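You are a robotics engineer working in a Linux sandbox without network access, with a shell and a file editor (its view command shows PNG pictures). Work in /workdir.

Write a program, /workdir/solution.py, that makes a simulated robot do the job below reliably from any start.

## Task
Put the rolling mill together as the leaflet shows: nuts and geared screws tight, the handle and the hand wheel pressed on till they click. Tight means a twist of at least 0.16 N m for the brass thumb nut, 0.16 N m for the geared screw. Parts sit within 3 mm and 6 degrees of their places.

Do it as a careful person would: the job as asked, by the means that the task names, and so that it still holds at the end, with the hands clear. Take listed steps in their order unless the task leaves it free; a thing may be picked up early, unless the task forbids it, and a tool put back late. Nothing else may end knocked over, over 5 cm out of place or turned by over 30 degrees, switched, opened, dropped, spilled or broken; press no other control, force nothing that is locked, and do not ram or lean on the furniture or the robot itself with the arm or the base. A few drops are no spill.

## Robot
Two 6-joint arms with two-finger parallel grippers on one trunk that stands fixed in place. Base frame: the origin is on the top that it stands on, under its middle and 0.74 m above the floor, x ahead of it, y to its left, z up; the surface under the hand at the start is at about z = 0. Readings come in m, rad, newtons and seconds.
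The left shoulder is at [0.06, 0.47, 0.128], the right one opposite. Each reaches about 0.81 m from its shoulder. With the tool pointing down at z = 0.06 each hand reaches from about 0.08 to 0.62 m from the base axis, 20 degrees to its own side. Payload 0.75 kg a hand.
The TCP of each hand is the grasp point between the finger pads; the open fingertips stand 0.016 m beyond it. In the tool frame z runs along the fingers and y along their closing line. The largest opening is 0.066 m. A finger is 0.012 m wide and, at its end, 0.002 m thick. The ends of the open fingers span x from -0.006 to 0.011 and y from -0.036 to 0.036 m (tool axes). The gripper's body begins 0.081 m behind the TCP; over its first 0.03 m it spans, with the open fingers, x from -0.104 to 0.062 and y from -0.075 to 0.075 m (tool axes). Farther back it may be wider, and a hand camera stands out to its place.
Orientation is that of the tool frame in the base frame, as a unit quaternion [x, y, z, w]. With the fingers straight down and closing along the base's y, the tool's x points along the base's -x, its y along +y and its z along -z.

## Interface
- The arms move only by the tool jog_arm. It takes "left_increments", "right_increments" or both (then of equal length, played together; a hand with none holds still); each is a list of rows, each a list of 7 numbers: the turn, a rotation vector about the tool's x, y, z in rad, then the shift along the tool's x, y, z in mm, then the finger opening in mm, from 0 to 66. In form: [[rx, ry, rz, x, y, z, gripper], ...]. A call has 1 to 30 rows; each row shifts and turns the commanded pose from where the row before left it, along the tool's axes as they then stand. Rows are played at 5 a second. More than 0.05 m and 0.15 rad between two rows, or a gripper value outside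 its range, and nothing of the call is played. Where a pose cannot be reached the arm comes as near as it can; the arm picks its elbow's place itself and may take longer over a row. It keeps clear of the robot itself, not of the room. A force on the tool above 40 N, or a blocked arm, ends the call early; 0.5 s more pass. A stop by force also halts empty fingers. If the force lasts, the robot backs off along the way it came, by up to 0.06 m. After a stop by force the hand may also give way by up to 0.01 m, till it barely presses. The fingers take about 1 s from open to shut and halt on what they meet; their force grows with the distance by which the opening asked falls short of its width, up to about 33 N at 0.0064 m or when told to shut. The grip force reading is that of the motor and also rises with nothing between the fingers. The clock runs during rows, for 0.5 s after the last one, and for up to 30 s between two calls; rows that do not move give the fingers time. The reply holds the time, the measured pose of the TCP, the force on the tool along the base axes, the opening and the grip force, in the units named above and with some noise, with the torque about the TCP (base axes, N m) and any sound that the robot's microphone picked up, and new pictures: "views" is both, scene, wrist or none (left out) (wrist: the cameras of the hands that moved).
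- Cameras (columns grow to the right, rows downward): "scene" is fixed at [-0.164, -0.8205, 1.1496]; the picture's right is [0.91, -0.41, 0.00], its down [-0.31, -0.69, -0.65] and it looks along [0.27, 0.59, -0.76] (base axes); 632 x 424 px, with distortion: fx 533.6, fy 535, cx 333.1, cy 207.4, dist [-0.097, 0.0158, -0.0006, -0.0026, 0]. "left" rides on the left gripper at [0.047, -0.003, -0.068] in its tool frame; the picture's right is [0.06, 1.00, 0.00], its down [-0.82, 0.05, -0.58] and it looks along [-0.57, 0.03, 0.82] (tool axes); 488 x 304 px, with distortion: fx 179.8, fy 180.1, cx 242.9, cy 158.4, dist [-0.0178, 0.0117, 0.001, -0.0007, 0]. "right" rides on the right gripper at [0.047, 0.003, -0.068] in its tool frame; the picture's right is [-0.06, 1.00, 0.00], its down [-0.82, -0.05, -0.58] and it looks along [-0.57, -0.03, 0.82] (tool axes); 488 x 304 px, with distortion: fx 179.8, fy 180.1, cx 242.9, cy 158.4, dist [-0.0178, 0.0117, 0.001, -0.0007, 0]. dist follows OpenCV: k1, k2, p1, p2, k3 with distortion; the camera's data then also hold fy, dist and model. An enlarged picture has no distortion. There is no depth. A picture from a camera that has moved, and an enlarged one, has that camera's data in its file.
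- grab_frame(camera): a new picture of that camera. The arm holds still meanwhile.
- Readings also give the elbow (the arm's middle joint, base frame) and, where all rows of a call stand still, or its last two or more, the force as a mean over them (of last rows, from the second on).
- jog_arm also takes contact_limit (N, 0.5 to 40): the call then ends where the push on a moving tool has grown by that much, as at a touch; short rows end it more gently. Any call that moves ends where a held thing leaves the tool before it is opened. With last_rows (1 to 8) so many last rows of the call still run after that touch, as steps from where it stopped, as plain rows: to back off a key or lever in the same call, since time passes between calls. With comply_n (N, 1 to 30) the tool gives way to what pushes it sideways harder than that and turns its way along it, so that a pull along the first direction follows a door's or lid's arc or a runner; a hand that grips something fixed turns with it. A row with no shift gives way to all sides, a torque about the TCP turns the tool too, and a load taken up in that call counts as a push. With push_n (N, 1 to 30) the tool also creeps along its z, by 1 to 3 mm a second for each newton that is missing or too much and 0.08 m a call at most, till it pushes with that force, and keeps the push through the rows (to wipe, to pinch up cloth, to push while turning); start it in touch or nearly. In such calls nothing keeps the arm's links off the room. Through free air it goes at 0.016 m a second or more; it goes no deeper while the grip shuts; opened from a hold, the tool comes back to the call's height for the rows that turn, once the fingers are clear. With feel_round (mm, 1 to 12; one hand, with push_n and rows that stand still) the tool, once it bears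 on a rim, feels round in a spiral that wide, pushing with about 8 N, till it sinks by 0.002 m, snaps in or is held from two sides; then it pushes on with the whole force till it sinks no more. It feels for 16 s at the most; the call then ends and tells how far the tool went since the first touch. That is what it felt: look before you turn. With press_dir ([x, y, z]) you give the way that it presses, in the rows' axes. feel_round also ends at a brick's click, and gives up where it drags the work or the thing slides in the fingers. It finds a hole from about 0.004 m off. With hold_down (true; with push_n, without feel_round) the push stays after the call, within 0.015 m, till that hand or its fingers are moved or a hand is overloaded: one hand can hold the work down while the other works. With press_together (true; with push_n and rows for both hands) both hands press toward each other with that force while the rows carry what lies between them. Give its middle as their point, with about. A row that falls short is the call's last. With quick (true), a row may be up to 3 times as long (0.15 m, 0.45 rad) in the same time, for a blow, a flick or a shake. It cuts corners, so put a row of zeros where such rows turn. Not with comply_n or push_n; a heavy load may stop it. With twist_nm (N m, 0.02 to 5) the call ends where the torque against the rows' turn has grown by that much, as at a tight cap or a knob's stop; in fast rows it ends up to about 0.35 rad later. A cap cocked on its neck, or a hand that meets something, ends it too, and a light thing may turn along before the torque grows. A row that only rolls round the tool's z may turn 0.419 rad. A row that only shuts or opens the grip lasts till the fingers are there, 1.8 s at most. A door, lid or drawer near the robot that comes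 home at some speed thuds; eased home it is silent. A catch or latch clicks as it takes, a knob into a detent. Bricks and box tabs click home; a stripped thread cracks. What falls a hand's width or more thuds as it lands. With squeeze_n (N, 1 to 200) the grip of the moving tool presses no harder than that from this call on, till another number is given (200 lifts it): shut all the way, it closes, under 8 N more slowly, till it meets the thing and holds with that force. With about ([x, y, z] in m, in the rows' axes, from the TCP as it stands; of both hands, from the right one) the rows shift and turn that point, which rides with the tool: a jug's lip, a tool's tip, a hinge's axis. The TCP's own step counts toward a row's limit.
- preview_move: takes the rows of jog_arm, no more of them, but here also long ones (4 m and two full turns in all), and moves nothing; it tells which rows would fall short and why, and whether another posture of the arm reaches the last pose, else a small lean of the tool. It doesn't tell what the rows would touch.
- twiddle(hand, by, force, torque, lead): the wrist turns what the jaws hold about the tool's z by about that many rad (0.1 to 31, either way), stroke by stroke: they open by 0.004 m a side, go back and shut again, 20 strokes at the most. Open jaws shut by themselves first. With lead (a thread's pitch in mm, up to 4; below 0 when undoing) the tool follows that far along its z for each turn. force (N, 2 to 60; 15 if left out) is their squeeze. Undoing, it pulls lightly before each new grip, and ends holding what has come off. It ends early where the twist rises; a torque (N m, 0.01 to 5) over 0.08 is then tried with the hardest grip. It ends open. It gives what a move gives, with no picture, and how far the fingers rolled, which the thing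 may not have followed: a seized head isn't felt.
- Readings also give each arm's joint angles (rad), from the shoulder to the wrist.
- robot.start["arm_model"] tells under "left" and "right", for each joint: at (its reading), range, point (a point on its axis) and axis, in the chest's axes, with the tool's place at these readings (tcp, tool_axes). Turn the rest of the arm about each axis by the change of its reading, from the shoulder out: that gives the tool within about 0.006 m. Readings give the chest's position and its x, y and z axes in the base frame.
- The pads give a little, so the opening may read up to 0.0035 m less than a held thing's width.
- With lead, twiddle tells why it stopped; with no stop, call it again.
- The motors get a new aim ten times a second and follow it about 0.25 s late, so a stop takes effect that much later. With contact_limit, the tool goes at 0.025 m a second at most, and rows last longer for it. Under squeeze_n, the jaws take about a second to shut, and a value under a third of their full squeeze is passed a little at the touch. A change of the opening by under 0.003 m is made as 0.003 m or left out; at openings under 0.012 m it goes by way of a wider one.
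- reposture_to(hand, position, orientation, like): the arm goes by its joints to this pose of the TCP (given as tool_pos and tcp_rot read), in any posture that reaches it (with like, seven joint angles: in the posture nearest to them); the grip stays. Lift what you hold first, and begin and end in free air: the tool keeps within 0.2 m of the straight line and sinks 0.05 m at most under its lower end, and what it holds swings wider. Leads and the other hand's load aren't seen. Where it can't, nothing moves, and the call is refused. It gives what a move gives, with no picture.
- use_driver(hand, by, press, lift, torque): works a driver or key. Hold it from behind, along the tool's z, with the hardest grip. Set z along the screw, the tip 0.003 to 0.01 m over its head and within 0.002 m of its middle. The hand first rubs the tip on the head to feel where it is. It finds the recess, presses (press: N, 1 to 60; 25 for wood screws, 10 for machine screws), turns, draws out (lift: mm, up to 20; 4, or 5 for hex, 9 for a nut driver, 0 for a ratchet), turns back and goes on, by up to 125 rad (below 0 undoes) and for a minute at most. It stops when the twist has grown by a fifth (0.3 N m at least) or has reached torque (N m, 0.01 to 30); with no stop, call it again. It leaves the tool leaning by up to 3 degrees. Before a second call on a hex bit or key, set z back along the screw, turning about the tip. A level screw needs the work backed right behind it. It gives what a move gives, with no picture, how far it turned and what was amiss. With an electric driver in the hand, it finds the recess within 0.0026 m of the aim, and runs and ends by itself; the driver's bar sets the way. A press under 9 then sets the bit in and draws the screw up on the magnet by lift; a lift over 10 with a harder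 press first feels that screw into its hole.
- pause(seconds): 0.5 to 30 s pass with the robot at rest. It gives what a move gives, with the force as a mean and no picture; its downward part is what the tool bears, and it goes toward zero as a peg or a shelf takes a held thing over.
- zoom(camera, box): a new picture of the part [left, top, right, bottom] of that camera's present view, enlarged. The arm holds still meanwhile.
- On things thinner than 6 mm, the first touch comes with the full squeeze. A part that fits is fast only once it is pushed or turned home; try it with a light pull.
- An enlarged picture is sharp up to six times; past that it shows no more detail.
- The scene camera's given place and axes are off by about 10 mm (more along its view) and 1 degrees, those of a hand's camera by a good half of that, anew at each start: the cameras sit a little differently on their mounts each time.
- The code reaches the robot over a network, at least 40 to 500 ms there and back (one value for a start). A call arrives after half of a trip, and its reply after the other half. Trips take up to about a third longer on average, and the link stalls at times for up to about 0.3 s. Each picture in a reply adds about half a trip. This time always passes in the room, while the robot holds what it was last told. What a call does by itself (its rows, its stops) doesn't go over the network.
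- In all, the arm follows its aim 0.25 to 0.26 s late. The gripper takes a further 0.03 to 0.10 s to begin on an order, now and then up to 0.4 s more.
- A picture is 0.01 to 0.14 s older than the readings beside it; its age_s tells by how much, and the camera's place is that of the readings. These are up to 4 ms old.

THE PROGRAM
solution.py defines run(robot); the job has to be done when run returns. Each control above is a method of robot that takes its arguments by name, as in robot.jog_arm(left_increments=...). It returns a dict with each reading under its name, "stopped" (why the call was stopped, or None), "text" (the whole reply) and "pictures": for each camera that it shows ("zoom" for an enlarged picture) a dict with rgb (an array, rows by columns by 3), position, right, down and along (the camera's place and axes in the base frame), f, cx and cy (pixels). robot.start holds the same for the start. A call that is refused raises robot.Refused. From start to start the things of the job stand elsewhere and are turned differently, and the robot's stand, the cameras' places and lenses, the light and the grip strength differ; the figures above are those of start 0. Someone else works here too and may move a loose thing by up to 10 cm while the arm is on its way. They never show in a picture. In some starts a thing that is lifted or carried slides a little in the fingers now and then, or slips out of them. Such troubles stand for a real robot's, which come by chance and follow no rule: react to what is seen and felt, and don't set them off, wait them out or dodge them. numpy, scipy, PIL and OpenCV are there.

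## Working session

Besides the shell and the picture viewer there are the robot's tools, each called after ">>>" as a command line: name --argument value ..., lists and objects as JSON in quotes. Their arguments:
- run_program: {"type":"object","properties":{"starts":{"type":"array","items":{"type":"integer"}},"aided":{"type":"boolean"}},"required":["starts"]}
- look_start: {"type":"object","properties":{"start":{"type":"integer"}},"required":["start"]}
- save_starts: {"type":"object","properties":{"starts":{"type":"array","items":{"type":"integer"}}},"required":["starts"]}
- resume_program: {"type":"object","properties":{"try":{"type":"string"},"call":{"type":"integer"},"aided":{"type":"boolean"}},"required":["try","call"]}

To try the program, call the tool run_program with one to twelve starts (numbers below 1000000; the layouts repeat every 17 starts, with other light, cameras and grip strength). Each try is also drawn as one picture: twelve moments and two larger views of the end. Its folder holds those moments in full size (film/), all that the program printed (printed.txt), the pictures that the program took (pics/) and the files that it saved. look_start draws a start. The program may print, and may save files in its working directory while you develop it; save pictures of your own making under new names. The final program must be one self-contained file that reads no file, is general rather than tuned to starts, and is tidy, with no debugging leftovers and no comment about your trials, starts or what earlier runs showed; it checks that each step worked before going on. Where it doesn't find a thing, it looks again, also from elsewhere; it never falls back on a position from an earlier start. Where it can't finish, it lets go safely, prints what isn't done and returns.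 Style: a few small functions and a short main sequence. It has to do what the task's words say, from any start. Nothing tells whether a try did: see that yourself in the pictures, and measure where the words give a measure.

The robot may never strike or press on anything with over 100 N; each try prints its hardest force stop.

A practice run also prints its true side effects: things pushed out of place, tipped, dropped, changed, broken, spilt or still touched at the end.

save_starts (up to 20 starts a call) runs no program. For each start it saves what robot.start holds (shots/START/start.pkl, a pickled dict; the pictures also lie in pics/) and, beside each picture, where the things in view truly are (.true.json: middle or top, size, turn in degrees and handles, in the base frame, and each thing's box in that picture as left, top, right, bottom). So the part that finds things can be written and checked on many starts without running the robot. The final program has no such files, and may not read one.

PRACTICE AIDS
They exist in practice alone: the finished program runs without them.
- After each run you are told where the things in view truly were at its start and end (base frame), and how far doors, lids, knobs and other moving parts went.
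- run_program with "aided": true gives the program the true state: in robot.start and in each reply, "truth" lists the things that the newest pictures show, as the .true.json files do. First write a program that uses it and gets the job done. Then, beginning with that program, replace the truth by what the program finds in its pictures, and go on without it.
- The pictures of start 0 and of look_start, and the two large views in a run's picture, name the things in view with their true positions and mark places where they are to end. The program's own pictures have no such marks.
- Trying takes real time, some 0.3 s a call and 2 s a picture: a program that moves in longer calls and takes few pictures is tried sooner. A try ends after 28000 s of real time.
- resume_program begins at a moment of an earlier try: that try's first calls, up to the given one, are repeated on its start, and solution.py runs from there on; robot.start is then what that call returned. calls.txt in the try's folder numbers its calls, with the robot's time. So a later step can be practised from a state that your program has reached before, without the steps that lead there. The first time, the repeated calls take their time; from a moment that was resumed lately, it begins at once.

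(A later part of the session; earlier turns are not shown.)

```bash
cd /workdir/dev; cat head.py geom.py kinem.py shape.py view.py
```

```text
import contextlib
import functools
import itertools

import cv2
import numpy as np
from scipy.spatial import ConvexHull
from scipy.spatial.transform import Rotation

# ---------------------------------------------------------------- poses (4 x 4 matrices, millimetres)

X, Y, Z = np.eye(3)


def pose(at=(0, 0, 0), turn=None):
    T = np.eye(4)
    T[:3, 3] = at
    if turn is not None:
        T[:3, :3] = turn
    return T


def spin(axis, degrees):
    return pose(turn=Rotation.from_rotvec(np.radians(degrees) * np.asarray(axis, float)).as_matrix())


def shift(x=0.0, y=0.0, z=0.0):
    return pose((x, y, z))


def inv(T):
    return pose(-T[:3, :3].T @ T[:3, 3], T[:3, :3].T)


def apply(T, points):
    return np.asarray(points, float) @ T[:3, :3].T + T[:3, 3]


def nudge(step):
    """The pose of a step: a shift, then a rotation vector."""
    return pose(step[:3], cv2.Rodrigues(np.asarray(step[3:], float))[0])


def step_of(T):
    return np.r_[T[:3, 3], Rotation.from_matrix(T[:3, :3]).as_rotvec()]


def unit(v):
    v = np.asarray(v, float)
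    return v / (np.linalg.norm(v, axis=-1, keepdims=True) + 1e-12)


def angle(a, b):
    return np.degrees(np.arccos(np.clip(unit(a) @ unit(b), -1, 1)))


# ---------------------------------------------------------------- the arms' kinematics

UPPER_ARM, FOREARM, HAND = np.array([59.55, 0, 300]), 300.0, 199.8
LOW = np.array([-3.0, -1.7, 0.2, -3.0, -1.8, -2.95])
HIGH = np.array([3.0, 1.2, 2.9, 3.0, 2.15, 2.95])


def turns(axis, angles):
    """Rotation matrices about the y axis (1) or the z axis (2)."""
    R = np.zeros(np.shape(angles) + (3, 3))
    a, b = (axis + 1) % 3, (axis + 2) % 3
    R[..., axis, axis], R[..., a, a], R[..., b, b] = 1, np.cos(angles), np.cos(angles)
    R[..., b, a], R[..., a, b] = np.sin(angles), -np.sin(angles)
    return R


def shoulder(side):
    return np.array([60.0, 470.0 * side, 128.0])


def forward(q, side):
    """Tool poses and elbow places for joint angles; side is 1 for the left arm and -1 for the right."""
    q = np.moveaxis(np.asarray(q, float), -1, 0)
    upper = turns(2, -side * q[0]) @ turns(1, q[1])
    fore = upper @ turns(1, q[2])
    T = np.zeros(q.shape[1:] + (4, 4))
    T[..., :3, :3] = fore @ turns(2, -side * q[3]) @ turns(1, q[4]) @ turns(2, -side * q[5])
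    elbow = shoulder(side) + upper @ UPPER_ARM
    T[..., :3, 3], T[..., 3, 3] = elbow + FOREARM * fore[..., 2] + HAND * T[..., :3, 2], 1
    return T, elbow


def backward(T, side):
    """Joint angles for tool poses (elbow up, wrist bent down), and how far the wrist is from the shoulder."""
    w = T[..., :3, 3] - HAND * T[..., :3, 2] - shoulder(side)
    upper, kink, far = np.linalg.norm(UPPER_ARM), np.arctan2(UPPER_ARM[0], UPPER_ARM[2]), np.linalg.norm(w, axis=-1)
    bend = np.arccos(np.clip((far ** 2 - upper ** 2 - FOREARM ** 2) / (2 * upper * FOREARM), -1, 1))
    heading = np.arctan2(w[..., 1], w[..., 0])
    lean = np.arctan2(np.hypot(w[..., 0], w[..., 1]), w[..., 2]) - np.arctan2(FOREARM * np.sin(bend), upper + FOREARM * np.cos(bend))
    R = np.swapaxes(turns(2, heading) @ turns(1, lean + bend), -1, -2) @ T[..., :3, :3]
    return np.stack([-side * heading, lean - kink, bend + kink, -side * np.arctan2(R[..., 1, 2], R[..., 0, 2]),
                     np.arccos(np.clip(R[..., 2, 2], -1, 1)), -side * np.arctan2(R[..., 2, 1], -R[..., 2, 0])], -1), far


def jacobian(q, side):
    """The tool's step, in its own axes, for each radian of each joint."""
    T = forward(q + 1e-5 * np.vstack([np.zeros(6), np.eye(6)]), side)[0]
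    D = inv(T[0]) @ T[1:]
    return np.c_[D[:, :3, 3], D[:, 2, 1], D[:, 0, 2], D[:, 1, 0]].T / 1e-5


# ---------------------------------------------------------------- shapes and their edges

class Shape:
    """A thing as convex solids, which hide what lies behind them, and the edges that a picture shows."""

    def __init__(self, pitch=1.5):
        self.pitch, self.solids, self.barrels, self.stack = pitch, [], [], ((), ())
        self.points, self.tangents = np.zeros((0, 3)), np.zeros((0, 3))

    def count(self, length):
        return max(1, int(round(length / self.pitch)))

    def edge(self, points, tangents):
        self.points = np.vstack([self.points, points])
        self.tangents = np.vstack([self.tangents, np.broadcast_to(unit(tangents), points.shape)])

    def path(self, *corners):
        for a, b in zip(np.array(corners[:-1], float), np.array(corners[1:], float)):
            n = self.count(np.linalg.norm(b - a))
            self.edge(a + np.outer((np.arange(n) + 0.5) / n, b - a), b - a)

    def ring(self, centre, radius, axis=2, arc=(0, 360)):
        u, v = np.eye(3)[(axis + 1) % 3], np.eye(3)[(axis + 2) % 3]
        n = self.count(radius * np.radians(arc[1] - arc[0]))
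        t = np.radians(arc[0] + (np.arange(n)[:, None] + 0.5) / n * (arc[1] - arc[0]))
        self.edge(centre + radius * (np.cos(t) * u + np.sin(t) * v), np.cos(t) * v - np.sin(t) * u)

    def box(self, x, y, z, edges=True):
        low, high = np.sort([x, y, z], axis=1).T
        self.solids.append(np.c_[np.vstack([np.eye(3), -np.eye(3)]), np.r_[-high, low]])
        for axis in range(3 if edges else 0):
            for a, b in itertools.product((low, high), repeat=2):
                ends = np.array([low, high], float)
                ends[:, axis - 1], ends[:, axis - 2] = a[axis - 1], b[axis - 2]
                self.path(*ends)

    def rod(self, radius, span, axis=2, at=(0, 0, 0), edges=True):
        w, u, v = np.roll(np.eye(3), -axis, axis=0)
        a, b = (np.array(at) + w * s for s in sorted(span))
        t = np.arange(12)[:, None] * np.pi / 6
        sides = np.cos(t) * u + np.sin(t) * v
        self.solids.append(np.vstack([np.c_[sides, -sides @ a - 0.96 * radius], [*w, -w @ b], [*-w, w @ a]]))
        if edges:
            self.ring(a, radius, axis)
            self.ring(b, radius, axis)
            n = self.count(abs(span[1] - span[0]))
            self.barrels.append((a + np.outer((np.arange(n) + 0.5) / n, b - a), w, radius))

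    def hull(self, corners):
        self.solids.append(np.unique(ConvexHull(corners).equations.round(5), axis=0))

    def skin(self):
        """Points all over the shape's edges and round sides."""
        sides = [line[::2] + a * radius * u for line, w, radius in self.barrels for a in (-1, 1) for u in np.linalg.svd(w[None])[2][1:]]
        points = np.vstack([self.points, *sides])
        return points[np.unique(np.round(points / 3), axis=0, return_index=True)[1]]

    def bounds(self):
        return np.array([self.skin.min(0), self.skin.max(0)])

    def ball(self):
        """The middle and the radius of a ball round the shape."""
        middle = self.bounds.mean(0)
        return middle, np.linalg.norm(self.skin - middle, axis=1).max()

    def add(self, other, T):
        """Take in another shape that stands at the pose T."""
        self.solids += [planes @ inv(T) for planes in other.solids]
        self.barrels += [(apply(T, line), T[:3, :3] @ w, r) for line, w, r in other.barrels]
        self.edge(apply(T, other.points), other.tangents @ T[:3, :3].T)
        return self

    def stacked(self):
        """All planes of all solids, and the row at which each solid begins."""
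        if len(self.stack[1]) != len(self.solids):
            self.stack = np.vstack(self.solids).astype(np.float32), np.cumsum([0] + [len(s) for s in self.solids[:-1]])
        return self.stack

    def depth(self, points):
        """How far the points lie inside the shape (below zero: outside)."""
        planes, starts = self.stacked()
        return -np.maximum.reduceat(planes[:, :3] @ points.T.astype(np.float32) + planes[:, 3:], starts).min(0)

    def gap(self, other, T, most=30.0):
        """About how far another shape, standing at T, is from this one; below zero where they overlap."""
        ways = ((self, other, T), (other, self, inv(T)))
        for a, b, where in ways:
            middle = apply(where, b.ball[0])
            if np.linalg.norm(middle - np.clip(middle, *a.bounds)) > b.ball[1] + most:
                return most
        for a, b, where in ways:
            points = apply(where, b.skin)
            points = points[((points > a.bounds[0] - most - 2) & (points < a.bounds[1] + most + 2)).all(1)]
            if len(points):
                most = min(most, -float(a.depth(points).max()))
        return most

    def hides(self, points, eye):
        """Which of the points the shape hides from the eye."""
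        planes, starts = self.stacked()
        near = points.astype(np.float32) @ planes[:, :3].T + planes[:, 3] + np.float32(0.08)
        fall = near - (planes[:, :3] @ eye + planes[:, 3]).astype(np.float32)
        cross = near / np.where(np.abs(fall) < 1e-6, np.float32(1e-6), fall)
        enter = np.maximum.reduceat(np.where(fall > -1e-6, cross, np.float32(0)), starts, axis=1)
        leave = np.minimum.reduceat(np.where(fall > -1e-6, np.float32(1), cross), starts, axis=1)
        return (np.maximum(enter, 0) < np.minimum(leave, 1)).any(1)

    def drop_seams(self):
        """Forget the edges along which two solids meet flush."""
        u = unit(np.cross(self.tangents, np.where(np.abs(self.tangents[:, 2:]) > 0.9, X, Z)))
        v = np.cross(self.tangents, u)
        inside = sum(self.depth(self.points + 0.2 * (a * u + b * v)) > 0 for a in (-1, 1) for b in (-1, 1))
        self.points, self.tangents = self.points[inside % 2 == 1], self.tangents[inside % 2 == 1]

    def outline(self, eye):
        """All edge points and their directions, with the outlines of round bodies as seen from the eye."""
        points, tangents = [self.points], [self.tangents]
        for line, w, radius in self.barrels:
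            out = eye - line[0] - w * ((eye - line[0]) @ w)
            c = radius / max(np.linalg.norm(out), 1e-6)
            for side in ((-1, 1) if c < 0.9 else ()):
                points.append(line + radius * (c * unit(out) + side * np.sqrt(1 - c * c) * np.cross(w, unit(out))))
                tangents.append(np.tile(w, (len(line), 1)))
        return np.vstack(points), np.vstack(tangents)


# ---------------------------------------------------------------- pictures, and shapes fitted to them

class View:
    """A picture without distortion. Poses called `seen` lead from a thing's axes to the camera's."""

    def __init__(self, picture, arm=None):
        rgb, self.f = picture['rgb'], float(picture['f'])
        self.centre = np.array([picture['cx'], picture['cy']], float)
        if arm:
            self.arm, self.q, self.width = arm, arm.q, arm.width
        self.rgb, self.size = rgb, np.array(rgb.shape[1::-1])
        self.tone = cv2.GaussianBlur(np.sqrt(rgb.astype(np.float32) + 6) * 16, (0, 0), 0.7)
        self.maps = {}

    @staticmethod
    def any():
        """A blank picture of a hand's camera, to tell what it would show."""
        view = View(dict(rgb=np.zeros((1, 1, 3)), f=180, cx=243, cy=158))
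        view.size = np.array([488, 304])
        return view

    def grain(self):
        """How much the tone rises from pixel to pixel where the picture shows nothing."""
        return np.median(np.linalg.norm(self.tone[2::3, ::3] - self.tone[:-2:3, ::3], axis=2)) / 2

    def project(self, points):
        return self.centre + self.f * points[..., :2] / np.maximum(points[..., 2:], 1.0)

    @property
    def camera(self):
        return forward(self.q + self.arm.errors[:6], self.arm.side)[0] @ self.arm.mount

    def blockers(self, things):
        """The fingers and these things, as (shape, seen)."""
        back = inv(self.camera)
        return [(jaw_shape(self.width), inv(self.arm.mount))] + [(thing.kind.shape, back @ thing.pose) for thing in things]

    def shows(self, points, margin=3):
        pixels = self.project(points)
        return (points[..., 2] > 10) & (pixels > margin).all(-1) & (pixels < self.size - 1 - margin).all(-1)

    def edges(self, shape, seen, others=(), most=600):
        """The shape's edge points that are in sight; others are (shape, seen) of things that may hide it."""
        eye = inv(seen)[:3, 3]
        points, tangents = shape.outline(eye)
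        keep = np.flatnonzero(self.shows(apply(seen, points)))
        keep = keep[np.linspace(0, len(keep) - 1, min(len(keep), 2 * most)).astype(int)]
        keep = keep[np.abs((unit(points[keep] - eye) * tangents[keep]).sum(1)) < 0.985]
        for other, where in [(shape, seen), *others]:
            if len(keep) and other.solids:
                nearer = points[keep] + unit(eye - points[keep]) * (0 if other is shape else 3.5)
                keep = keep[~other.hides(apply(inv(where) @ seen, nearer), inv(where)[:3, 3])]
        return points[keep], tangents[keep]

    def trace(self, points, tangents, seen):
        """Pixels of edge points, and the normals of the edges in the picture."""
        pixels = self.project(apply(seen, points))
        along = unit(self.project(apply(seen, points + 0.1 * tangents)) - pixels)
        return pixels, along[:, ::-1] * [-1, 1]

    def colours(self, shape, poses, others, n=21):
        """The logs of red, green and blue at points in and round a thing, and for each of its poses which of them it covers."""
        pixels = self.project(apply(poses[0], shape.skin))
        pixels = pixels.min(0) + np.ptp(pixels, axis=0) * (np.indices((n, n)).reshape(2, -1).T / (n - 1) - 0.15) / 0.7
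        rays = unit(np.c_[(pixels - self.centre) / self.f, np.ones(len(pixels))])
        shown, before = self.shows(2000 * rays), rays * (np.linalg.norm(apply(poses[0], shape.ball[0])) - shape.ball[1] / 2)
        for other, where in others:
            shown &= ~other.hides(apply(inv(where), before), inv(where)[:3, 3])
        covers = [shape.hides(apply(inv(seen), 2000 * rays), inv(seen)[:3, 3])[shown] for seen in poses]
        return np.log(self.rgb[tuple(pixels[shown].astype(int).T[::-1])] + 10.0).T, covers

    def has_colour(self, kind, seen, others=()):
        """Whether the outline of a thing is filled with the colour of its kind, set against what lies round it."""
        if kind.colour is None or not self.shows(apply(seen, kind.shape.ball[0]), -20):
            return kind.colour is None
        logs, (inside,) = self.colours(kind.shape, [seen], others)
        if min(inside.sum(), (~inside).sum()) < 15:
            return False
        (r, g, b), around = logs[:, inside], logs[:, ~inside]
        (cool, warm), red = np.percentile(r - b, (25, 60)), np.median(r - g)
        warmer, lighter = warm - np.median(around[0] - around[2]), np.median(g) - np.median(around[1])
        return {'brass': red < 0.65 and (warm > 0.55 and warmer > 0.2 or np.median(r) > 5.5), 'red': red > 0.55, 'blue': warm < -0.1,
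                'black': cool < 0.42 and lighter < (0.15 if kind is SCREW else -0.1), 'steel': cool < 0.3 and lighter > -0.6}[kind.colour]

    def edge_maps(self, scale, floor=2.0):
        """For each of eight directions, how clearly an edge runs that way near each pixel of a smaller copy."""
        if scale not in self.maps:
            small = cv2.resize(self.tone, None, fx=1 / scale, fy=1 / scale, interpolation=cv2.INTER_AREA)
            gx, gy = cv2.Sobel(small, -1, 1, 0) / 8, cv2.Sobel(small, -1, 0, 1) / 8
            xx, yy, xy = (gx * gx).sum(2), (gy * gy).sum(2), (gx * gy).sum(2)
            power, way = xx + yy, np.arctan2(2 * xy, xx - yy) / 2
            clear = power / (power + 0.5 * cv2.blur(power, (7, 7)) + 4 * np.median(power) + floor)
            maps = [(clear * np.cos(way - k * np.pi / 8) ** 12).astype(np.float32) for k in range(8)]
            self.maps[scale] = np.array([cv2.GaussianBlur(cv2.dilate(m, np.ones((2, 2))), (0, 0), 0.8) for m in maps])
        return self.maps[scale]

    def slide(self, points, tangents, seen, reach, scale):
        """Slide the edges over the picture by up to `reach` pixels: the best score and the pose that gives it."""
        maps, r = self.edge_maps(scale), int(np.ceil(reach / scale))
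        if (scale, r) not in self.maps:
            self.maps[scale, r] = np.pad(maps, ((0, 0), (r, r), (r, r)), constant_values=0.15)
        pixels, normals = self.trace(points, tangents, seen)
        ways = np.round(np.arctan2(normals[:, 1], normals[:, 0]) * 8 / np.pi).astype(int) % 8
        cells = np.clip(np.round((pixels + 0.5) / scale).astype(int), 0, np.array(maps.shape[:0:-1]) - 1)
        windows = np.lib.stride_tricks.sliding_window_view(self.maps[scale, r], (2 * r + 1, 2 * r + 1), (1, 2))
        score = windows[ways, cells[:, 1], cells[:, 0]].mean(0)
        row, column = np.unravel_index(score.argmax(), score.shape)
        middle = apply(seen, points.mean(0))
        moved = middle + np.array([column - r, row - r, 0]) * scale * middle[2] / self.f
        return score.max(), nudge(np.r_[0, 0, 0, np.cross(unit(middle), unit(moved))]) @ seen

    def crossings(self, pixels, normals, reach):
        """Along each normal: the places of the colour steps within reach, and their strengths."""
        s = np.arange(-reach - 2, reach + 3, dtype=np.float32)
        along = normals[:, ::-1] * [1, -1]
        profile = 0
        for t in (-1.5, 0, 1.5):
            grid = ((pixels + t * along)[:, None] + s[:, None] * normals[:, None]).astype(np.float32)
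            profile = profile + cv2.remap(self.tone, grid[..., 0], grid[..., 1], cv2.INTER_LINEAR, borderMode=cv2.BORDER_REPLICATE) / 3
        rise = np.linalg.norm(profile[:, 2:] - profile[:, :-2], axis=2) / 2
        a, b, c = rise[:, :-2], rise[:, 1:-1], rise[:, 2:]
        floor = 1.0 + 2.0 * min(np.median(rise), 2.5 * self.grain)
        strength = np.where((b > a) & (b >= c), b * b / (b * b + floor ** 2 + 0.1 * b.max(1, keepdims=True) ** 2), 0)
        return s[2:-2] + np.clip(0.5 * (a - c) / np.minimum(a - 2 * b + c, -1e-6), -0.5, 0.5), strength

    def fit(self, shape, seen, spread, others=(), reaches=(8, 4, 2.5), prior=None):
        """Pull the shape's edges onto the picture's. `spread` is the covariance of the prior, as a step in the
        shape's axes. Gives the pose, the information that the picture adds and the share of edges that were met."""
        prior, stiff = seen if prior is None else prior, np.linalg.inv(spread)
        for reach in reaches:
            points, tangents = self.edges(shape, seen, others)
            if len(points) < 12:
                return seen, np.zeros((6, 6)), 0.0
            pixels, normals = self.trace(points, tangents, seen)
            places, strength = self.crossings(pixels, normals, int(np.ceil(reach)) + 1)
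            for width in np.geomspace(reach * 0.6, max(reach * 0.25, 0.7), 4):
                inside = apply(seen, points)
                gaps = places - ((self.project(inside) - pixels) * normals).sum(1, keepdims=True)
                votes = strength / (1 + (gaps / width) ** 2) ** 2
                pick = np.arange(len(points)), votes.argmax(1)
                slope = np.c_[normals, -(normals * inside[:, :2]).sum(1) / inside[:, 2]] * self.f / inside[:, 2:] @ seen[:3, :3]
                J = np.c_[slope, np.cross(points, slope)]
                weights = votes[pick] * min(1, 40 / len(points)) / max(0.7, 0.15 * self.f / inside[:, 2].mean()) ** 2
                info = J.T * weights @ J
                seen = seen @ nudge(np.linalg.solve(info + stiff, J.T * weights @ gaps[pick] - stiff @ step_of(inv(prior) @ seen)))
        return seen, info, float(np.mean((strength * (np.abs(gaps) < max(1.2, 0.3 * self.f / inside[:, 2].mean()))).max(1) > 0.35))
```

```bash
cd /workdir/dev; cat parts.py kinds.py arm.py
```

```text
# ---------------------------------------------------------------- the parts, each in the mill's axes with its foot at z = 0

BOARD, NEAREST_WALL, BACK_WALL, TOP_WIDTH = 9.0, 580.0, 730.0, 1200.0


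def keys_shape():
    """What tells one end of the frame from the other: the feed table's socket and the guard's pins."""
    s = Shape(2.0)
    for a in (-1, 1):
        s.box((a * 8.9, a * 12.4), (-54.6, -29.8), (14, 27.7))
        s.box((-8.9, 8.9), (a * 8.9 - 42.2, a * 12.4 - 42.2), (14, 27.7))
    s.drop_seams()
    for a in (-1, 1):
        s.rod(2.6, (14, 26.8), at=(-75, a * 31.2, 0))
    return s


def frame_shape():
    s = Shape(2.0)
    s.box((-94.7, 94.7), (-54.7, 54.7), (6.3, 14))
    for a in (-1, 1):
        s.box((a * 39.6, a * 56.4), (-17.4, 17.4), (14, 33.6))
        s.box((a * 39.6, a * 56.4), (17.4, 34.6), (14, 117.6))
        s.box((a * 39.6, a * 56.4), (-17.4, -34.6), (14, 117.6))
    s.drop_seams()
    for a in (-1, 1):
        s.rod(2.95, (117.6, 145.3), at=(a * 48, a * 26, 0))
        s.rod(2.9, (117.6, 131.5), at=(a * 48, -a * 26, 0))
    return s.add(keys_shape(), np.eye(4))


def block_shape(height, groove_below, groove_above):
    s = Shape()
    s.box((-14.6, 14.6), (-16.4, 16.4), (7.6 * groove_below, height - 7.6 * groove_above), edges=False)
    for a in (-1, 1):
        s.box((-14.6, 14.6), (a * 7.6, a * 16.4), (0, height), edges=False)
        half = [(-14.6, 22), (-9.65, 22), (-9.65, 16.4), (9.65, 16.4), (9.65, 22), (14.6, 22)]
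        for z, groove, arc in ((0, groove_below, (0, 180)), (height, groove_above, (180, 360))):
            s.path(*[(x, a * y, z) for x, y in [(-14.6, 7.6 * groove), *half, (14.6, 7.6 * groove)]])
            if groove:
                s.path((-14.6, a * 7.6, z), (14.6, a * 7.6, z))
                s.ring(np.array([a * 14.6, 0, z]), 7.6, 0, arc)
        for x, y in half:
            s.path((x, a * y, 0), (x, a * y, height))
        for b in (-1, 1):
            s.box((b * 9.65, b * 14.6), (a * 7.6, a * 22), (0, height), edges=False)
    return s


def guard_shape():
    s = Shape(2.0)
    s.box((-9.5, -7), (-22, 22), (0, 97))
    s.box((-7, 9.5), (-19.5, 19.5), (94.5, 97))
    for a in (-1, 1):
        s.box((-7, 9.5), (a * 19.5, a * 22), (0, 97))
        s.box((-9.5, 9.5), (a * 22, a * 40), (0, 2))
    s.drop_seams()
    for a in (-1, 1):
        s.ring(np.array([0, a * 31.2, 2]), 3.8)
    return s


def table_shape():
    s = Shape()
    s.box((-8, 8), (-8, 8), (0, 55))
    s.box((-26.8, 26.8), (-22, 22), (55, 59))
    for a in (-1, 1):
        s.box((a * 24, a * 26.8), (-22, 22), (59, 66))
    s.drop_seams()
    return s


def bridge_shape():
    s = Shape(2.0)
    s.box((-62, 62), (-37, 37), (0, 9.7))
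    s.rod(8.05, (9.7, 31.7))
    s.rod(5, (31.7, 40.6))
    for a in (-1, 1):
        for y, radius in ((-26, 3.45), (0, 5.3), (26, 3.45)):
            s.ring(np.array([a * 48, y, 9.7]), radius)
    return s


def round_shape(*rods, hole=0.0, cog=None, pitch=1.0):
    """Rods (radius, from, to) along z, with a hole through them; cog is (teeth, root, tip, from, to)."""
    s = Shape(pitch)
    for radius, *span in rods:
        s.rod(radius, span)
    if cog:
        s.teeth, root, tip, *span = cog
        s.rod(root, span, edges=False)
        t = (np.arange(s.teeth)[:, None] + [-0.38, -0.13, 0.13, 0.38]).ravel() * 2 * np.pi / s.teeth
        r = np.tile([root, tip, tip, root], s.teeth)
        for level in span:
            corners = np.c_[r * np.cos(t), r * np.sin(t), np.full(len(t), level)]
            s.path(*corners, corners[0])
    for level in (s.points[:, 2].min(), s.points[:, 2].max()) if hole else ():
        s.ring(Z * level, hole)
    return s


def roller_shape(*ends):
    return round_shape((16.6, -76.7, -65.6), (7, -65.6, -32), (16, -32, 32), *ends, pitch=1.5)


def handle_shape():
    s = round_shape((8.5, 0, 25.5))
    s.ring(np.zeros(3), 4.2)
    for a in (-1, 1):
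        s.rod(5.9, (a * 6, a * 35.8), 0, at=(0, 0, 19))
    return s


def board_shape(*boxes):
    s = Shape(3.0)
    s.box((-135, 135), (-135, 135), (0, BOARD))
    for x, y, top in boxes:
        s.box(x, y, (BOARD, top))
    return s


def leaflet_shape():
    s, up = Shape(4.0), np.array([0.497, 0, 0.868])
    s.hull([up * h + [x, y, 2] for h in (0, 320) for x in (0, 5) for y in (-212, 212)])
    s.box((5, 170), (-212, 212), (0, 4), edges=False)
    for line in ([(-212, 320), (-212, 0), (212, 0), (212, 320), (-212, 320)], [(-207, 95), (207, 95)],
                 *[[(y, 8), (y, 92)] for y in (-67, 69, 135.5)]):
        s.path(*[up * h + [0, y, 2] for y, h in line])
    return s


def robot_shape():
    """The trunk and the feet of both arms."""
    s = Shape(6.0)
    s.rod(56, (0, 45))
    s.rod(32, (45, 260))
    for y in (-470, 470):
        s.rod(105, (0, 20), at=(60, y, 0))
        s.rod(63, (20, 80), at=(60, y, 0))
        s.rod(42, (80, 170), at=(60, y, 0))
    return s


def wall_shape():
    s = Shape(60.0)
    s.box((-200, 900), (0, 60), (0, 800))
    return s


def unseen_shape():
    """The space that may be taken before the table has been looked over."""
    s = Shape(25.0)
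    s.box((100, 700), (-620, 620), (0, 110))
    s.box((190, 420), (-150, 200), (0, 150))
    s.box((500, 700), (-300, 330), (0, 280))
    return s


@functools.lru_cache(None)
def finger_shape(opening, edges=True):
    """Both fingers in the tool's axes, with the edges that the hand's camera sees against the background."""
    s = Shape(1.0)
    for a in (-1, 1):
        def corner(h, near, outer):
            y = opening / 2 + (1.64 + 0.451 * min(h, 50) if outer else 0.1 * h - 0.08)
            return np.array([9.0 + 0.2 * h if near else -0.93 - 0.356 * h, a * y, 16 - h])
        s.hull([corner(h, near, outer) for h in (0, 50, 66) for near in (0, 1) for outer in (0, 1)])
        if edges:
            s.path(corner(34, 0, 0), corner(0, 0, 0), corner(0, 1, 0))
            s.path(corner(0, 1, 1), corner(30, 1, 1))
    return s


@functools.lru_cache(None)
def jaw_shape(opening):
    """What the hand hides from its camera: the fingers and their knuckles."""
    s = Shape().add(finger_shape(opening, edges=False), np.eye(4))
    for a in (-1, 1):
        s.box((-25, 22), (a * (opening / 2 + 4), a * (opening / 2 + 45)), (-81, -42), edges=False)
    return s


@functools.lru_cache(None)
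def hand_shape(opening):
    """The whole hand in the tool's axes, for keeping it clear of things."""
    s = Shape(3.0)
    s.solids = list(finger_shape(opening, edges=False).solids)
    for a in (-1, 1):
        s.box((-25, 25), (a * (opening / 2 + 6), a * (opening / 2 + 25)), (-81, -50))
        for x, y in itertools.product(((-1, -0.356), (9, 0.2)), ((0, 0.1), (1.7, 0.451))):
            s.path(*[(x[0] + x[1] * h, a * (opening / 2 + y[0] + y[1] * min(h, 50)), 16 - h) for h in (-1.5, 50, 66)])
    s.pitch = 7.0
    s.box((-25, 25), (-75, 75), (-111, -72))
    s.box((-104, -25), (-22, 22), (-140, -92))
    s.box((35, 62), (-13, 13), (-111, -55))
    s.box((-32, 32), (-38, 38), (-230, -111))
    return s


# ---------------------------------------------------------------- the kinds of things

class Kind:
    """`turn` is the turn about z, in degrees, that leaves it looking the same (0: any), `downs` are the directions
    in which it may rest on a top, the usual one first, and `rough` is its look from afar."""

    def __init__(self, name, shape, colour, turn, downs=(-Z,), count=1, look=None, flips=False):
        self.name, self.shape, self.colour, self.turn, self.count = name, shape, colour, turn, count
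        self.look, self.rough, self.flips = look or shape, shape, flips
        self.phases = np.arange(-1, 2) * 120 / look.teeth if look else (0,)
        self.rests = [self.grounded(down) for down in downs]

    def grounded(self, down):
        """The pose in which the thing stands on z = 0 with this direction down and its middle over the origin."""
        T = pose(turn=Rotation.align_vectors([-Z], [down])[0].as_matrix())
        return shift(*-apply(T, self.shape.ball[0])[:2], -apply(T, self.shape.points)[:, 2].min()) @ T

    def leanings(self):
        """Rests about 15 degrees apart, in all directions that look different."""
        return [self.grounded(spin(Z, turn)[:3, :3] @ spin(Y, tilt)[:3, :3] @ -Z) for tilt in range(0, 91 if self.flips else 181, 15)
                for turn in np.linspace(0, self.turn, max(1, round(self.turn / 17 * np.sin(np.radians(tilt)))), endpoint=False)]

    def headings(self, rest, step):
        """The turns about the vertical that look different in this rest."""
        upright, level = abs(rest[2, 2]) > 0.999, abs(rest[2, 2]) < 0.01
        return np.arange(0, (self.turn or step) if upright else 180 if level and self.flips else 360, step)


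class Thing:
    def __init__(self, kind, where):
        self.kind, self.pose, self.seat, self.grip = kind, where, None, None
        self.share, self.evidence, self.sure = 0.0, -np.inf, False

    @property
    def middle(self):
        return apply(self.pose, self.kind.shape.ball[0])


FRAME = Kind('frame', frame_shape(), 'blue', 360)
ROBOT = Kind('robot', robot_shape(), 'black', 360)
WALL = Kind('wall', wall_shape(), None, 360)
UNSEEN = Kind('unseen', unseen_shape(), None, 360)
LEAFLET = Kind('leaflet', leaflet_shape(), None, 360)
SHORT = Kind('short bearing', block_shape(22, False, True), 'brass', 180, (-Z, X, Y, Z), 2)
TALL = Kind('tall bearing', block_shape(35, True, True), 'brass', 180, (-Z, X, Y), 2, flips=True)
BLACK = Kind('pressure block', block_shape(18, True, False), 'black', 180, (-Z, X, Y, Z), 2)
PLAIN = Kind('plain roller', roller_shape((7, 32, 70), (4.9, 70, 88.5)), 'steel', 0, (X,))
GROOVED = Kind('grooved roller', roller_shape((7, 32, 64)), 'steel', 0, (X,))
TABLE = Kind('feed table', table_shape(), 'steel', 180, (-Z, (0, 0.97, -0.25), (0.95, 0, -0.32), Z))
GUARD = Kind('gear guard', guard_shape(), 'brass', 360, (-Z, X, -X))
BRIDGE = Kind('bridge', bridge_shape(), 'red', 180)
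WASHER = Kind('washer', round_shape((8.8, 0, 2), hole=3.9), 'steel', 0, count=2, flips=True)
NUT = Kind('thumb nut', round_shape((8, 0, 3), (10.8, 3, 14), hole=3.1), 'brass', 0, (-Z, X, Z), 2)
SCREW = Kind('geared screw', round_shape((4.9, 0, 20), (7.9, 20, 40.5), (23.4, 40.5, 52)), 'black', 0, (-Z, (0.91, 0, -0.42), Z), 2,
             round_shape((4.9, 0.8, 20), (7.9, 20, 40.8), cog=(24, 22.2, 24.5, 40.8, 51.8)))
GEAR = Kind('brass gear', round_shape((23.4, 0, 12), (8.9, 12, 20), (4, 20, 30)), 'brass', 0, (-Z, (0.7, 0, 0.72)),
            look=round_shape((8.85, 11.8, 20), (3.95, 20, 29), cog=(24, 22.2, 24.5, 0.8, 11.8)))
HANDLE = Kind('handle', handle_shape(), 'black', 180, (Y, -Z, Z))
WHEEL = Kind('hand wheel', round_shape((9.5, 0, 10.3), (28, 10.3, 21.6), hole=5.3), 'black', 0, (X, Z, (0.48, 0, -0.88)),
             look=round_shape((9.5, 0, 10.3), hole=5.3, cog=(18, 27.3, 28.7, 10.3, 21.6)))
PARTS = (SHORT, PLAIN, TALL, GROOVED, BLACK, TABLE, GUARD, BRIDGE, WASHER, NUT, SCREW, GEAR, HANDLE, WHEEL)


def twins(kind):
    """The kinds that look like this one from afar."""
    return (SHORT, TALL) if kind in (SHORT, TALL) else (kind,)


ROLLER_BOARD = Kind('roller board', board_shape(*[((x + a * 7, x + a * 14.2), (y - 5.7, y + 5.7), 32) for x in (39, 101)
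                                                  for y in (-48, 48) for a in (-1, 1)]), None, 360)
PARTS_BOARD = Kind('parts board', board_shape(
    ((-124.8, -49.8), (11.6, 19), 16.8), ((-88.5, -81.5), (-38.2, -31.2), 17), ((-14, 14), (-15, 110.4), 30.6),
    ((76, 101), (-100.7, -75.5), 23), ((-111.5, -61.3), (-107.7, -102.3), 16.5), ((-111.5, -61.3), (-90, -84.6), 16.5)), None, 360)

# where the boards' holders may carry a part
HOLDERS = [(ROLLER_BOARD, PLAIN, shift(39, 0, 32) @ spin(X, 90)), (ROLLER_BOARD, GROOVED, shift(101, 0, 32) @ spin(X, 90)),
           (PARTS_BOARD, WASHER, shift(-108.4, 15.3, 16.8)), (PARTS_BOARD, WASHER, shift(-66.2, 15.3, 16.8)),
           (PARTS_BOARD, SCREW, shift(0, 7.2, 11.5)), (PARTS_BOARD, SCREW, shift(0, 88.4, 11.5)),
           (PARTS_BOARD, HANDLE, shift(-85, -34.7, 9)), *[(PARTS_BOARD, TABLE, shift(88.5, -88, 9) @ spin(Z, turn)) for turn in (0, 90)],
           (PARTS_BOARD, WHEEL, shift(-86.4, -80.2, 37.3) @ spin(X, 90))]
for board in (ROLLER_BOARD, PARTS_BOARD):
    board.look = board.rough = Shape().add(board.shape, np.eye(4))
    for holder, part, place in HOLDERS:
        if holder is board and part in (PLAIN, GROOVED, WASHER, WHEEL):
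            board.rough.add(part.rough, place)


# ---------------------------------------------------------------- moving an arm

MOUNTS = {1: nudge(np.r_[47, -3, -68, np.radians([-28.05, -26.41, 83.61])]),
          -1: nudge(np.r_[47, 3, -68, np.radians([-26.82, -28.51, 90.24])])}
DOWN = pose(turn=np.diag([-1.0, 1.0, -1.0]))
STRETCH, OPEN = 597.0, 66.0
HAND_CORNERS = np.array([[x, y, z, 1] for x, z, reach in ((-104, -92, 22), (62, -55, 13), (-25, -81, 75), (25, -81, 75), (0, -260, 45))
                         for y in (-reach, reach)], float)


class Mishap(Exception):
    """Something did not go as planned."""


class Slip(Mishap):
    """A part has left the fingers."""


class Arm:
    """One arm. `q` are the joint readings, `errors` its joint offsets and the step that its camera is off by, `slack` how
    far the command leads the joints, `hold` the width of what is held and `rear` the room behind the shoulder."""

    def __init__(self, robot, name):
        self.robot, self.name, self.side = robot, name, 1 if name == 'left' else -1
        self.errors, self.slack, self.opening, self.parked = np.zeros(12), np.zeros(6), OPEN, False
        self.held, self.hold, self.rear, self.bumps, self.clicked = None, 0.0, 200.0, 0, False
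        self.note(robot.start)

    def note(self, reply):
        """Take in the readings of a reply; the tool's pose is read more finely than the joints are."""
        get = lambda key: np.array(reply[f'{self.name}_{key}'], float)
        q = get('joint angles')[[0, 1, 3, 4, 5, 6]]
        read = pose(1000 * get('tool_pos'), Rotation.from_quat(get('tcp_rot')).as_matrix())
        weight = np.array([12, 12, 12, 1500, 1500, 1500.0])
        J = weight[:, None] * jacobian(q, self.side)
        self.q = q + np.linalg.solve(J.T @ J + 1000 ** 2 * np.eye(6), J.T @ (weight * step_of(inv(forward(q, self.side)[0]) @ read)))
        self.force, self.width, self.reply = get('ft_force'), 1000 * float(get('grip_width')), reply
        self.twist = -get('wrist_torque') @ read[:3, 2]
        self.clicked |= any(sound in str(reply.get('heard')) for sound in ('snap', 'click'))
        return reply

    @property
    def tool(self):
        return forward(self.q + self.errors[:6], self.side)[0]

    @property
    def mount(self):
        return MOUNTS[self.side] @ nudge(self.errors[6:])

    @property
    def camera(self):
        return self.tool @ self.mount

    def joints(self, T):
        return backward(T, self.side)[0] - self.errors[:6]

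    def reaches(self, T):
        """Whether the arm can take these poses, clear of its limits and without leaning far out backwards."""
        q, far = backward(T, self.side)
        q = q - self.errors[:6]
        behind = -300 * np.sin(q[..., 1])
        return ((q > LOW) & (q < HIGH)).all(-1) & (far < STRETCH) & (q[..., 4] > 0.25) & (np.abs(q[..., 0]) < 2.0) & \
            (np.abs(q[..., 3]) < 2.0) & (behind * np.sin(q[..., 0]) < self.rear) & (behind < 200)

    def effort(self, T):
        """A cost of these poses: for leaning, for stretching and for twisting the wrist."""
        q, far = backward(T, self.side)
        cost = (np.arccos(np.clip(-T[..., 2, 2], -1, 1)) / 0.6) ** 2 + (np.maximum(far - 570, 0) / 25) ** 2 + (q[..., 5] / 2.6) ** 4
        return np.where(self.reaches(T), cost + 0.3 * q[..., 3] ** 2, np.inf)

    def eased(self, T):
        """The pose, leaned about the tool point in the arm's own plane as little as it takes to reach it."""
        across = np.cross(Z, unit((T[:3, 3] - shoulder(self.side)) * [1, 1, 0]))
        leans = np.array(sorted(np.arange(-60, 61, 3), key=abs))
        poses = np.tile(T, (len(leans), 1, 1))
        poses[:, :3, :3] = Rotation.from_rotvec(np.outer(np.radians(leans), across)).as_matrix() @ T[:3, :3]
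        return poses[self.reaches(poses).argmax()]

    def softness(self, q):
        """How far each joint sags at q, and how far its friction lets it rest from its command."""
        T, elbow = forward(q, self.side)
        wrist = T[:3, 3] - HAND * T[:3, 2] - shoulder(self.side)
        wrist, elbow = np.array([wrist, elbow - shoulder(self.side)]) @ unit(wrist * [1, 1, 0]) / 1000
        return np.array([[0, 34 * wrist + 22 * elbow, 30 * (wrist - elbow), 0, 0, 0], [2.3, 1 + 27 * wrist, 7, 2.2, 3, 3]]) / 1000

    def aim(self, q):
        """The command under which the soft joints rest at q."""
        return forward(q + self.slack - self.softness(q)[0], self.side)[0]

    def rows(self, path):
        rows, last, aim = [], self.q, self.aim(self.q)
        for q in path:
            band = self.softness(q)[1]
            self.slack = np.clip(self.slack + 10 * (q - last), -band, band)
            step = step_of(inv(aim) @ self.aim(q))
            parts = int(max(np.linalg.norm(step[:3]) / 48, np.linalg.norm(step[3:]) / 0.145)) + 1
            for k in range(parts):
                back = nudge(step * k / parts)[:3, :3].T
                rows.append([*step[3:] / parts, *back @ step[:3] / parts])
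            last, aim = q, self.aim(q)
        return rows

    def jog(self, rows, **options):
        """Play rows of turns and shifts; whether one of the options stopped them."""
        rows = [[float(v) for v in row] + [float(np.clip(self.opening, 0, OPEN))] for row in rows]
        for first in range(0, len(rows), 30):
            stopped = self.note(self.robot.jog_arm(**{self.name + '_increments': rows[first:first + 30]}, **options))['stopped']
            if stopped or {'push_n', 'comply_n'} & set(options):
                self.slack = np.zeros(6)
            if self.held and self.width < self.hold - 4:
                raise Slip(f'the {self.held.kind.name} slipped out of the fingers')
            if stopped and not {'contact_limit', 'push_n', 'twist_nm', 'comply_n'} & set(options):
                self.bumps += 1
                raise Mishap(f'the {self.name} arm was stopped: {stopped}')
            if stopped:
                return True
        return False

    def follow(self, path, touching=False, **options):
        """Go through these joint angles. Where the arm rests short of them in free air, its sag was misjudged."""
        stopped = self.jog(self.rows(path) + [np.zeros(6)], **options)
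        if not stopped:
            band = np.inf if touching else self.softness(self.q)[1]
            self.slack = np.clip(self.slack + path[-1] - self.q, -band, band)
        return stopped

    def line(self, goal, pace=25.0, start=None):
        """Joint angles, row by row, along a straight line that begins and ends gently."""
        start = self.tool if start is None else start
        turn = Rotation.from_matrix(start[:3, :3].T @ goal[:3, :3]).as_rotvec()
        n = int(max(np.linalg.norm(goal[:3, 3] - start[:3, 3]) / pace, np.linalg.norm(turn) / 0.1) * 1.4) + 2
        return self.joints(np.array([pose(start[:3, 3] + s * (goal[:3, 3] - start[:3, 3]), start[:3, :3] @ cv2.Rodrigues(s * turn)[0])
                                     for s in gently(n)]))

    def go(self, goal, within=2.0, tries=2, pace=25.0, **options):
        """Move in a straight line, and again while the arm rests too far off; whether it was stopped."""
        for _ in range(tries):
            stopped = self.follow(self.line(goal, pace), **options)
            if stopped or self.off(goal) < within:
                break
        return stopped

    def off(self, goal):
        step = step_of(inv(goal) @ self.tool)
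        return np.linalg.norm(step * [1, 1, 0.5, 40, 40, 40])

    def sweep(self, start, goal, pace=40.0):
        """Joint angles, row by row, with all joints turning evenly."""
        a, b = self.joints(start), self.joints(goal)
        n = int(max(np.abs((b - a)[:3]).max() * 450 / pace, np.abs(b - a).max() / 0.2, angle_between(start, goal) / 7.5) * 1.2) + 3
        return a + np.outer(gently(n), b - a)

    def play(self, rows, **options):
        """Play rows as they are, keeping track of how far the command leads the joints; whether they were stopped."""
        command = functools.reduce(lambda T, row: T @ nudge(np.roll(row, 3)), rows, self.aim(self.q))
        stopped = self.jog(rows, **options)
        if not stopped:
            self.slack = backward(command, self.side)[0] + self.softness(self.q)[0] - self.q
        return stopped

    def grip(self, opening, rest=1, **options):
        self.opening = opening
        self.play([np.zeros(6)] * rest, **options)

    def roll(self, turn, pace, **options):
        """Turn the hand about its own axis, by at most `pace` rad a row; whether it was stopped."""
        n = int(abs(turn) / pace) + 1
        return self.play([[0, 0, turn / n, 0, 0, 0]] * n, **options)

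    def push(self, force, way, rows=2, **options):
        """Press along a direction of the base frame."""
        self.jog([np.zeros(6)] * rows, push_n=force, press_dir=[float(v) for v in way @ self.tool[:3, :3]], **options)

    def relax(self):
        """Give way to whatever pushes the hand, so that it does not spring when it comes free."""
        self.jog([np.zeros(6)] * 4, comply_n=4)

    def zoom(self, box):
        """An enlarged picture of at least the box (left, top, right, bottom) in the camera's pixels."""
        half = np.clip(max(box[2] - box[0], (box[3] - box[1]) * 488 / 304) / 2, 41, 243) * np.array([1, 304 / 488])
        middle = np.clip([(box[0] + box[2]) / 2, (box[1] + box[3]) / 2], half, [488, 304] - half)
        reply = self.robot.zoom(camera=self.name, box=[int(round(v)) for v in (*middle - half, *middle + half)])
        return View(reply['pictures']['zoom'], self)

    def zoom_on(self, points, margin=8):
        """An enlarged picture that holds these points, given in the camera's axes."""
        pixels = np.clip([243, 158] + 180 * points[:, :2] / np.maximum(points[:, 2:], 20), 0, [488, 304])
        return self.zoom([*pixels.min(0) - margin, *pixels.max(0) + margin])

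    def fingers(self):
        """The fingers as a thing that may hide others from the camera."""
        return jaw_shape(self.width), inv(self.mount)


def gently(n):
    """n shares of a way, the last being 1, with small steps at both ends."""
    steps = np.minimum(np.minimum(np.arange(n) + 0.7, np.arange(n)[::-1] + 0.4), 2.5)
    return np.cumsum(steps) / steps.sum()


def angle_between(A, B):
    return np.degrees(np.linalg.norm(step_of(inv(A) @ B)[3:]))
```

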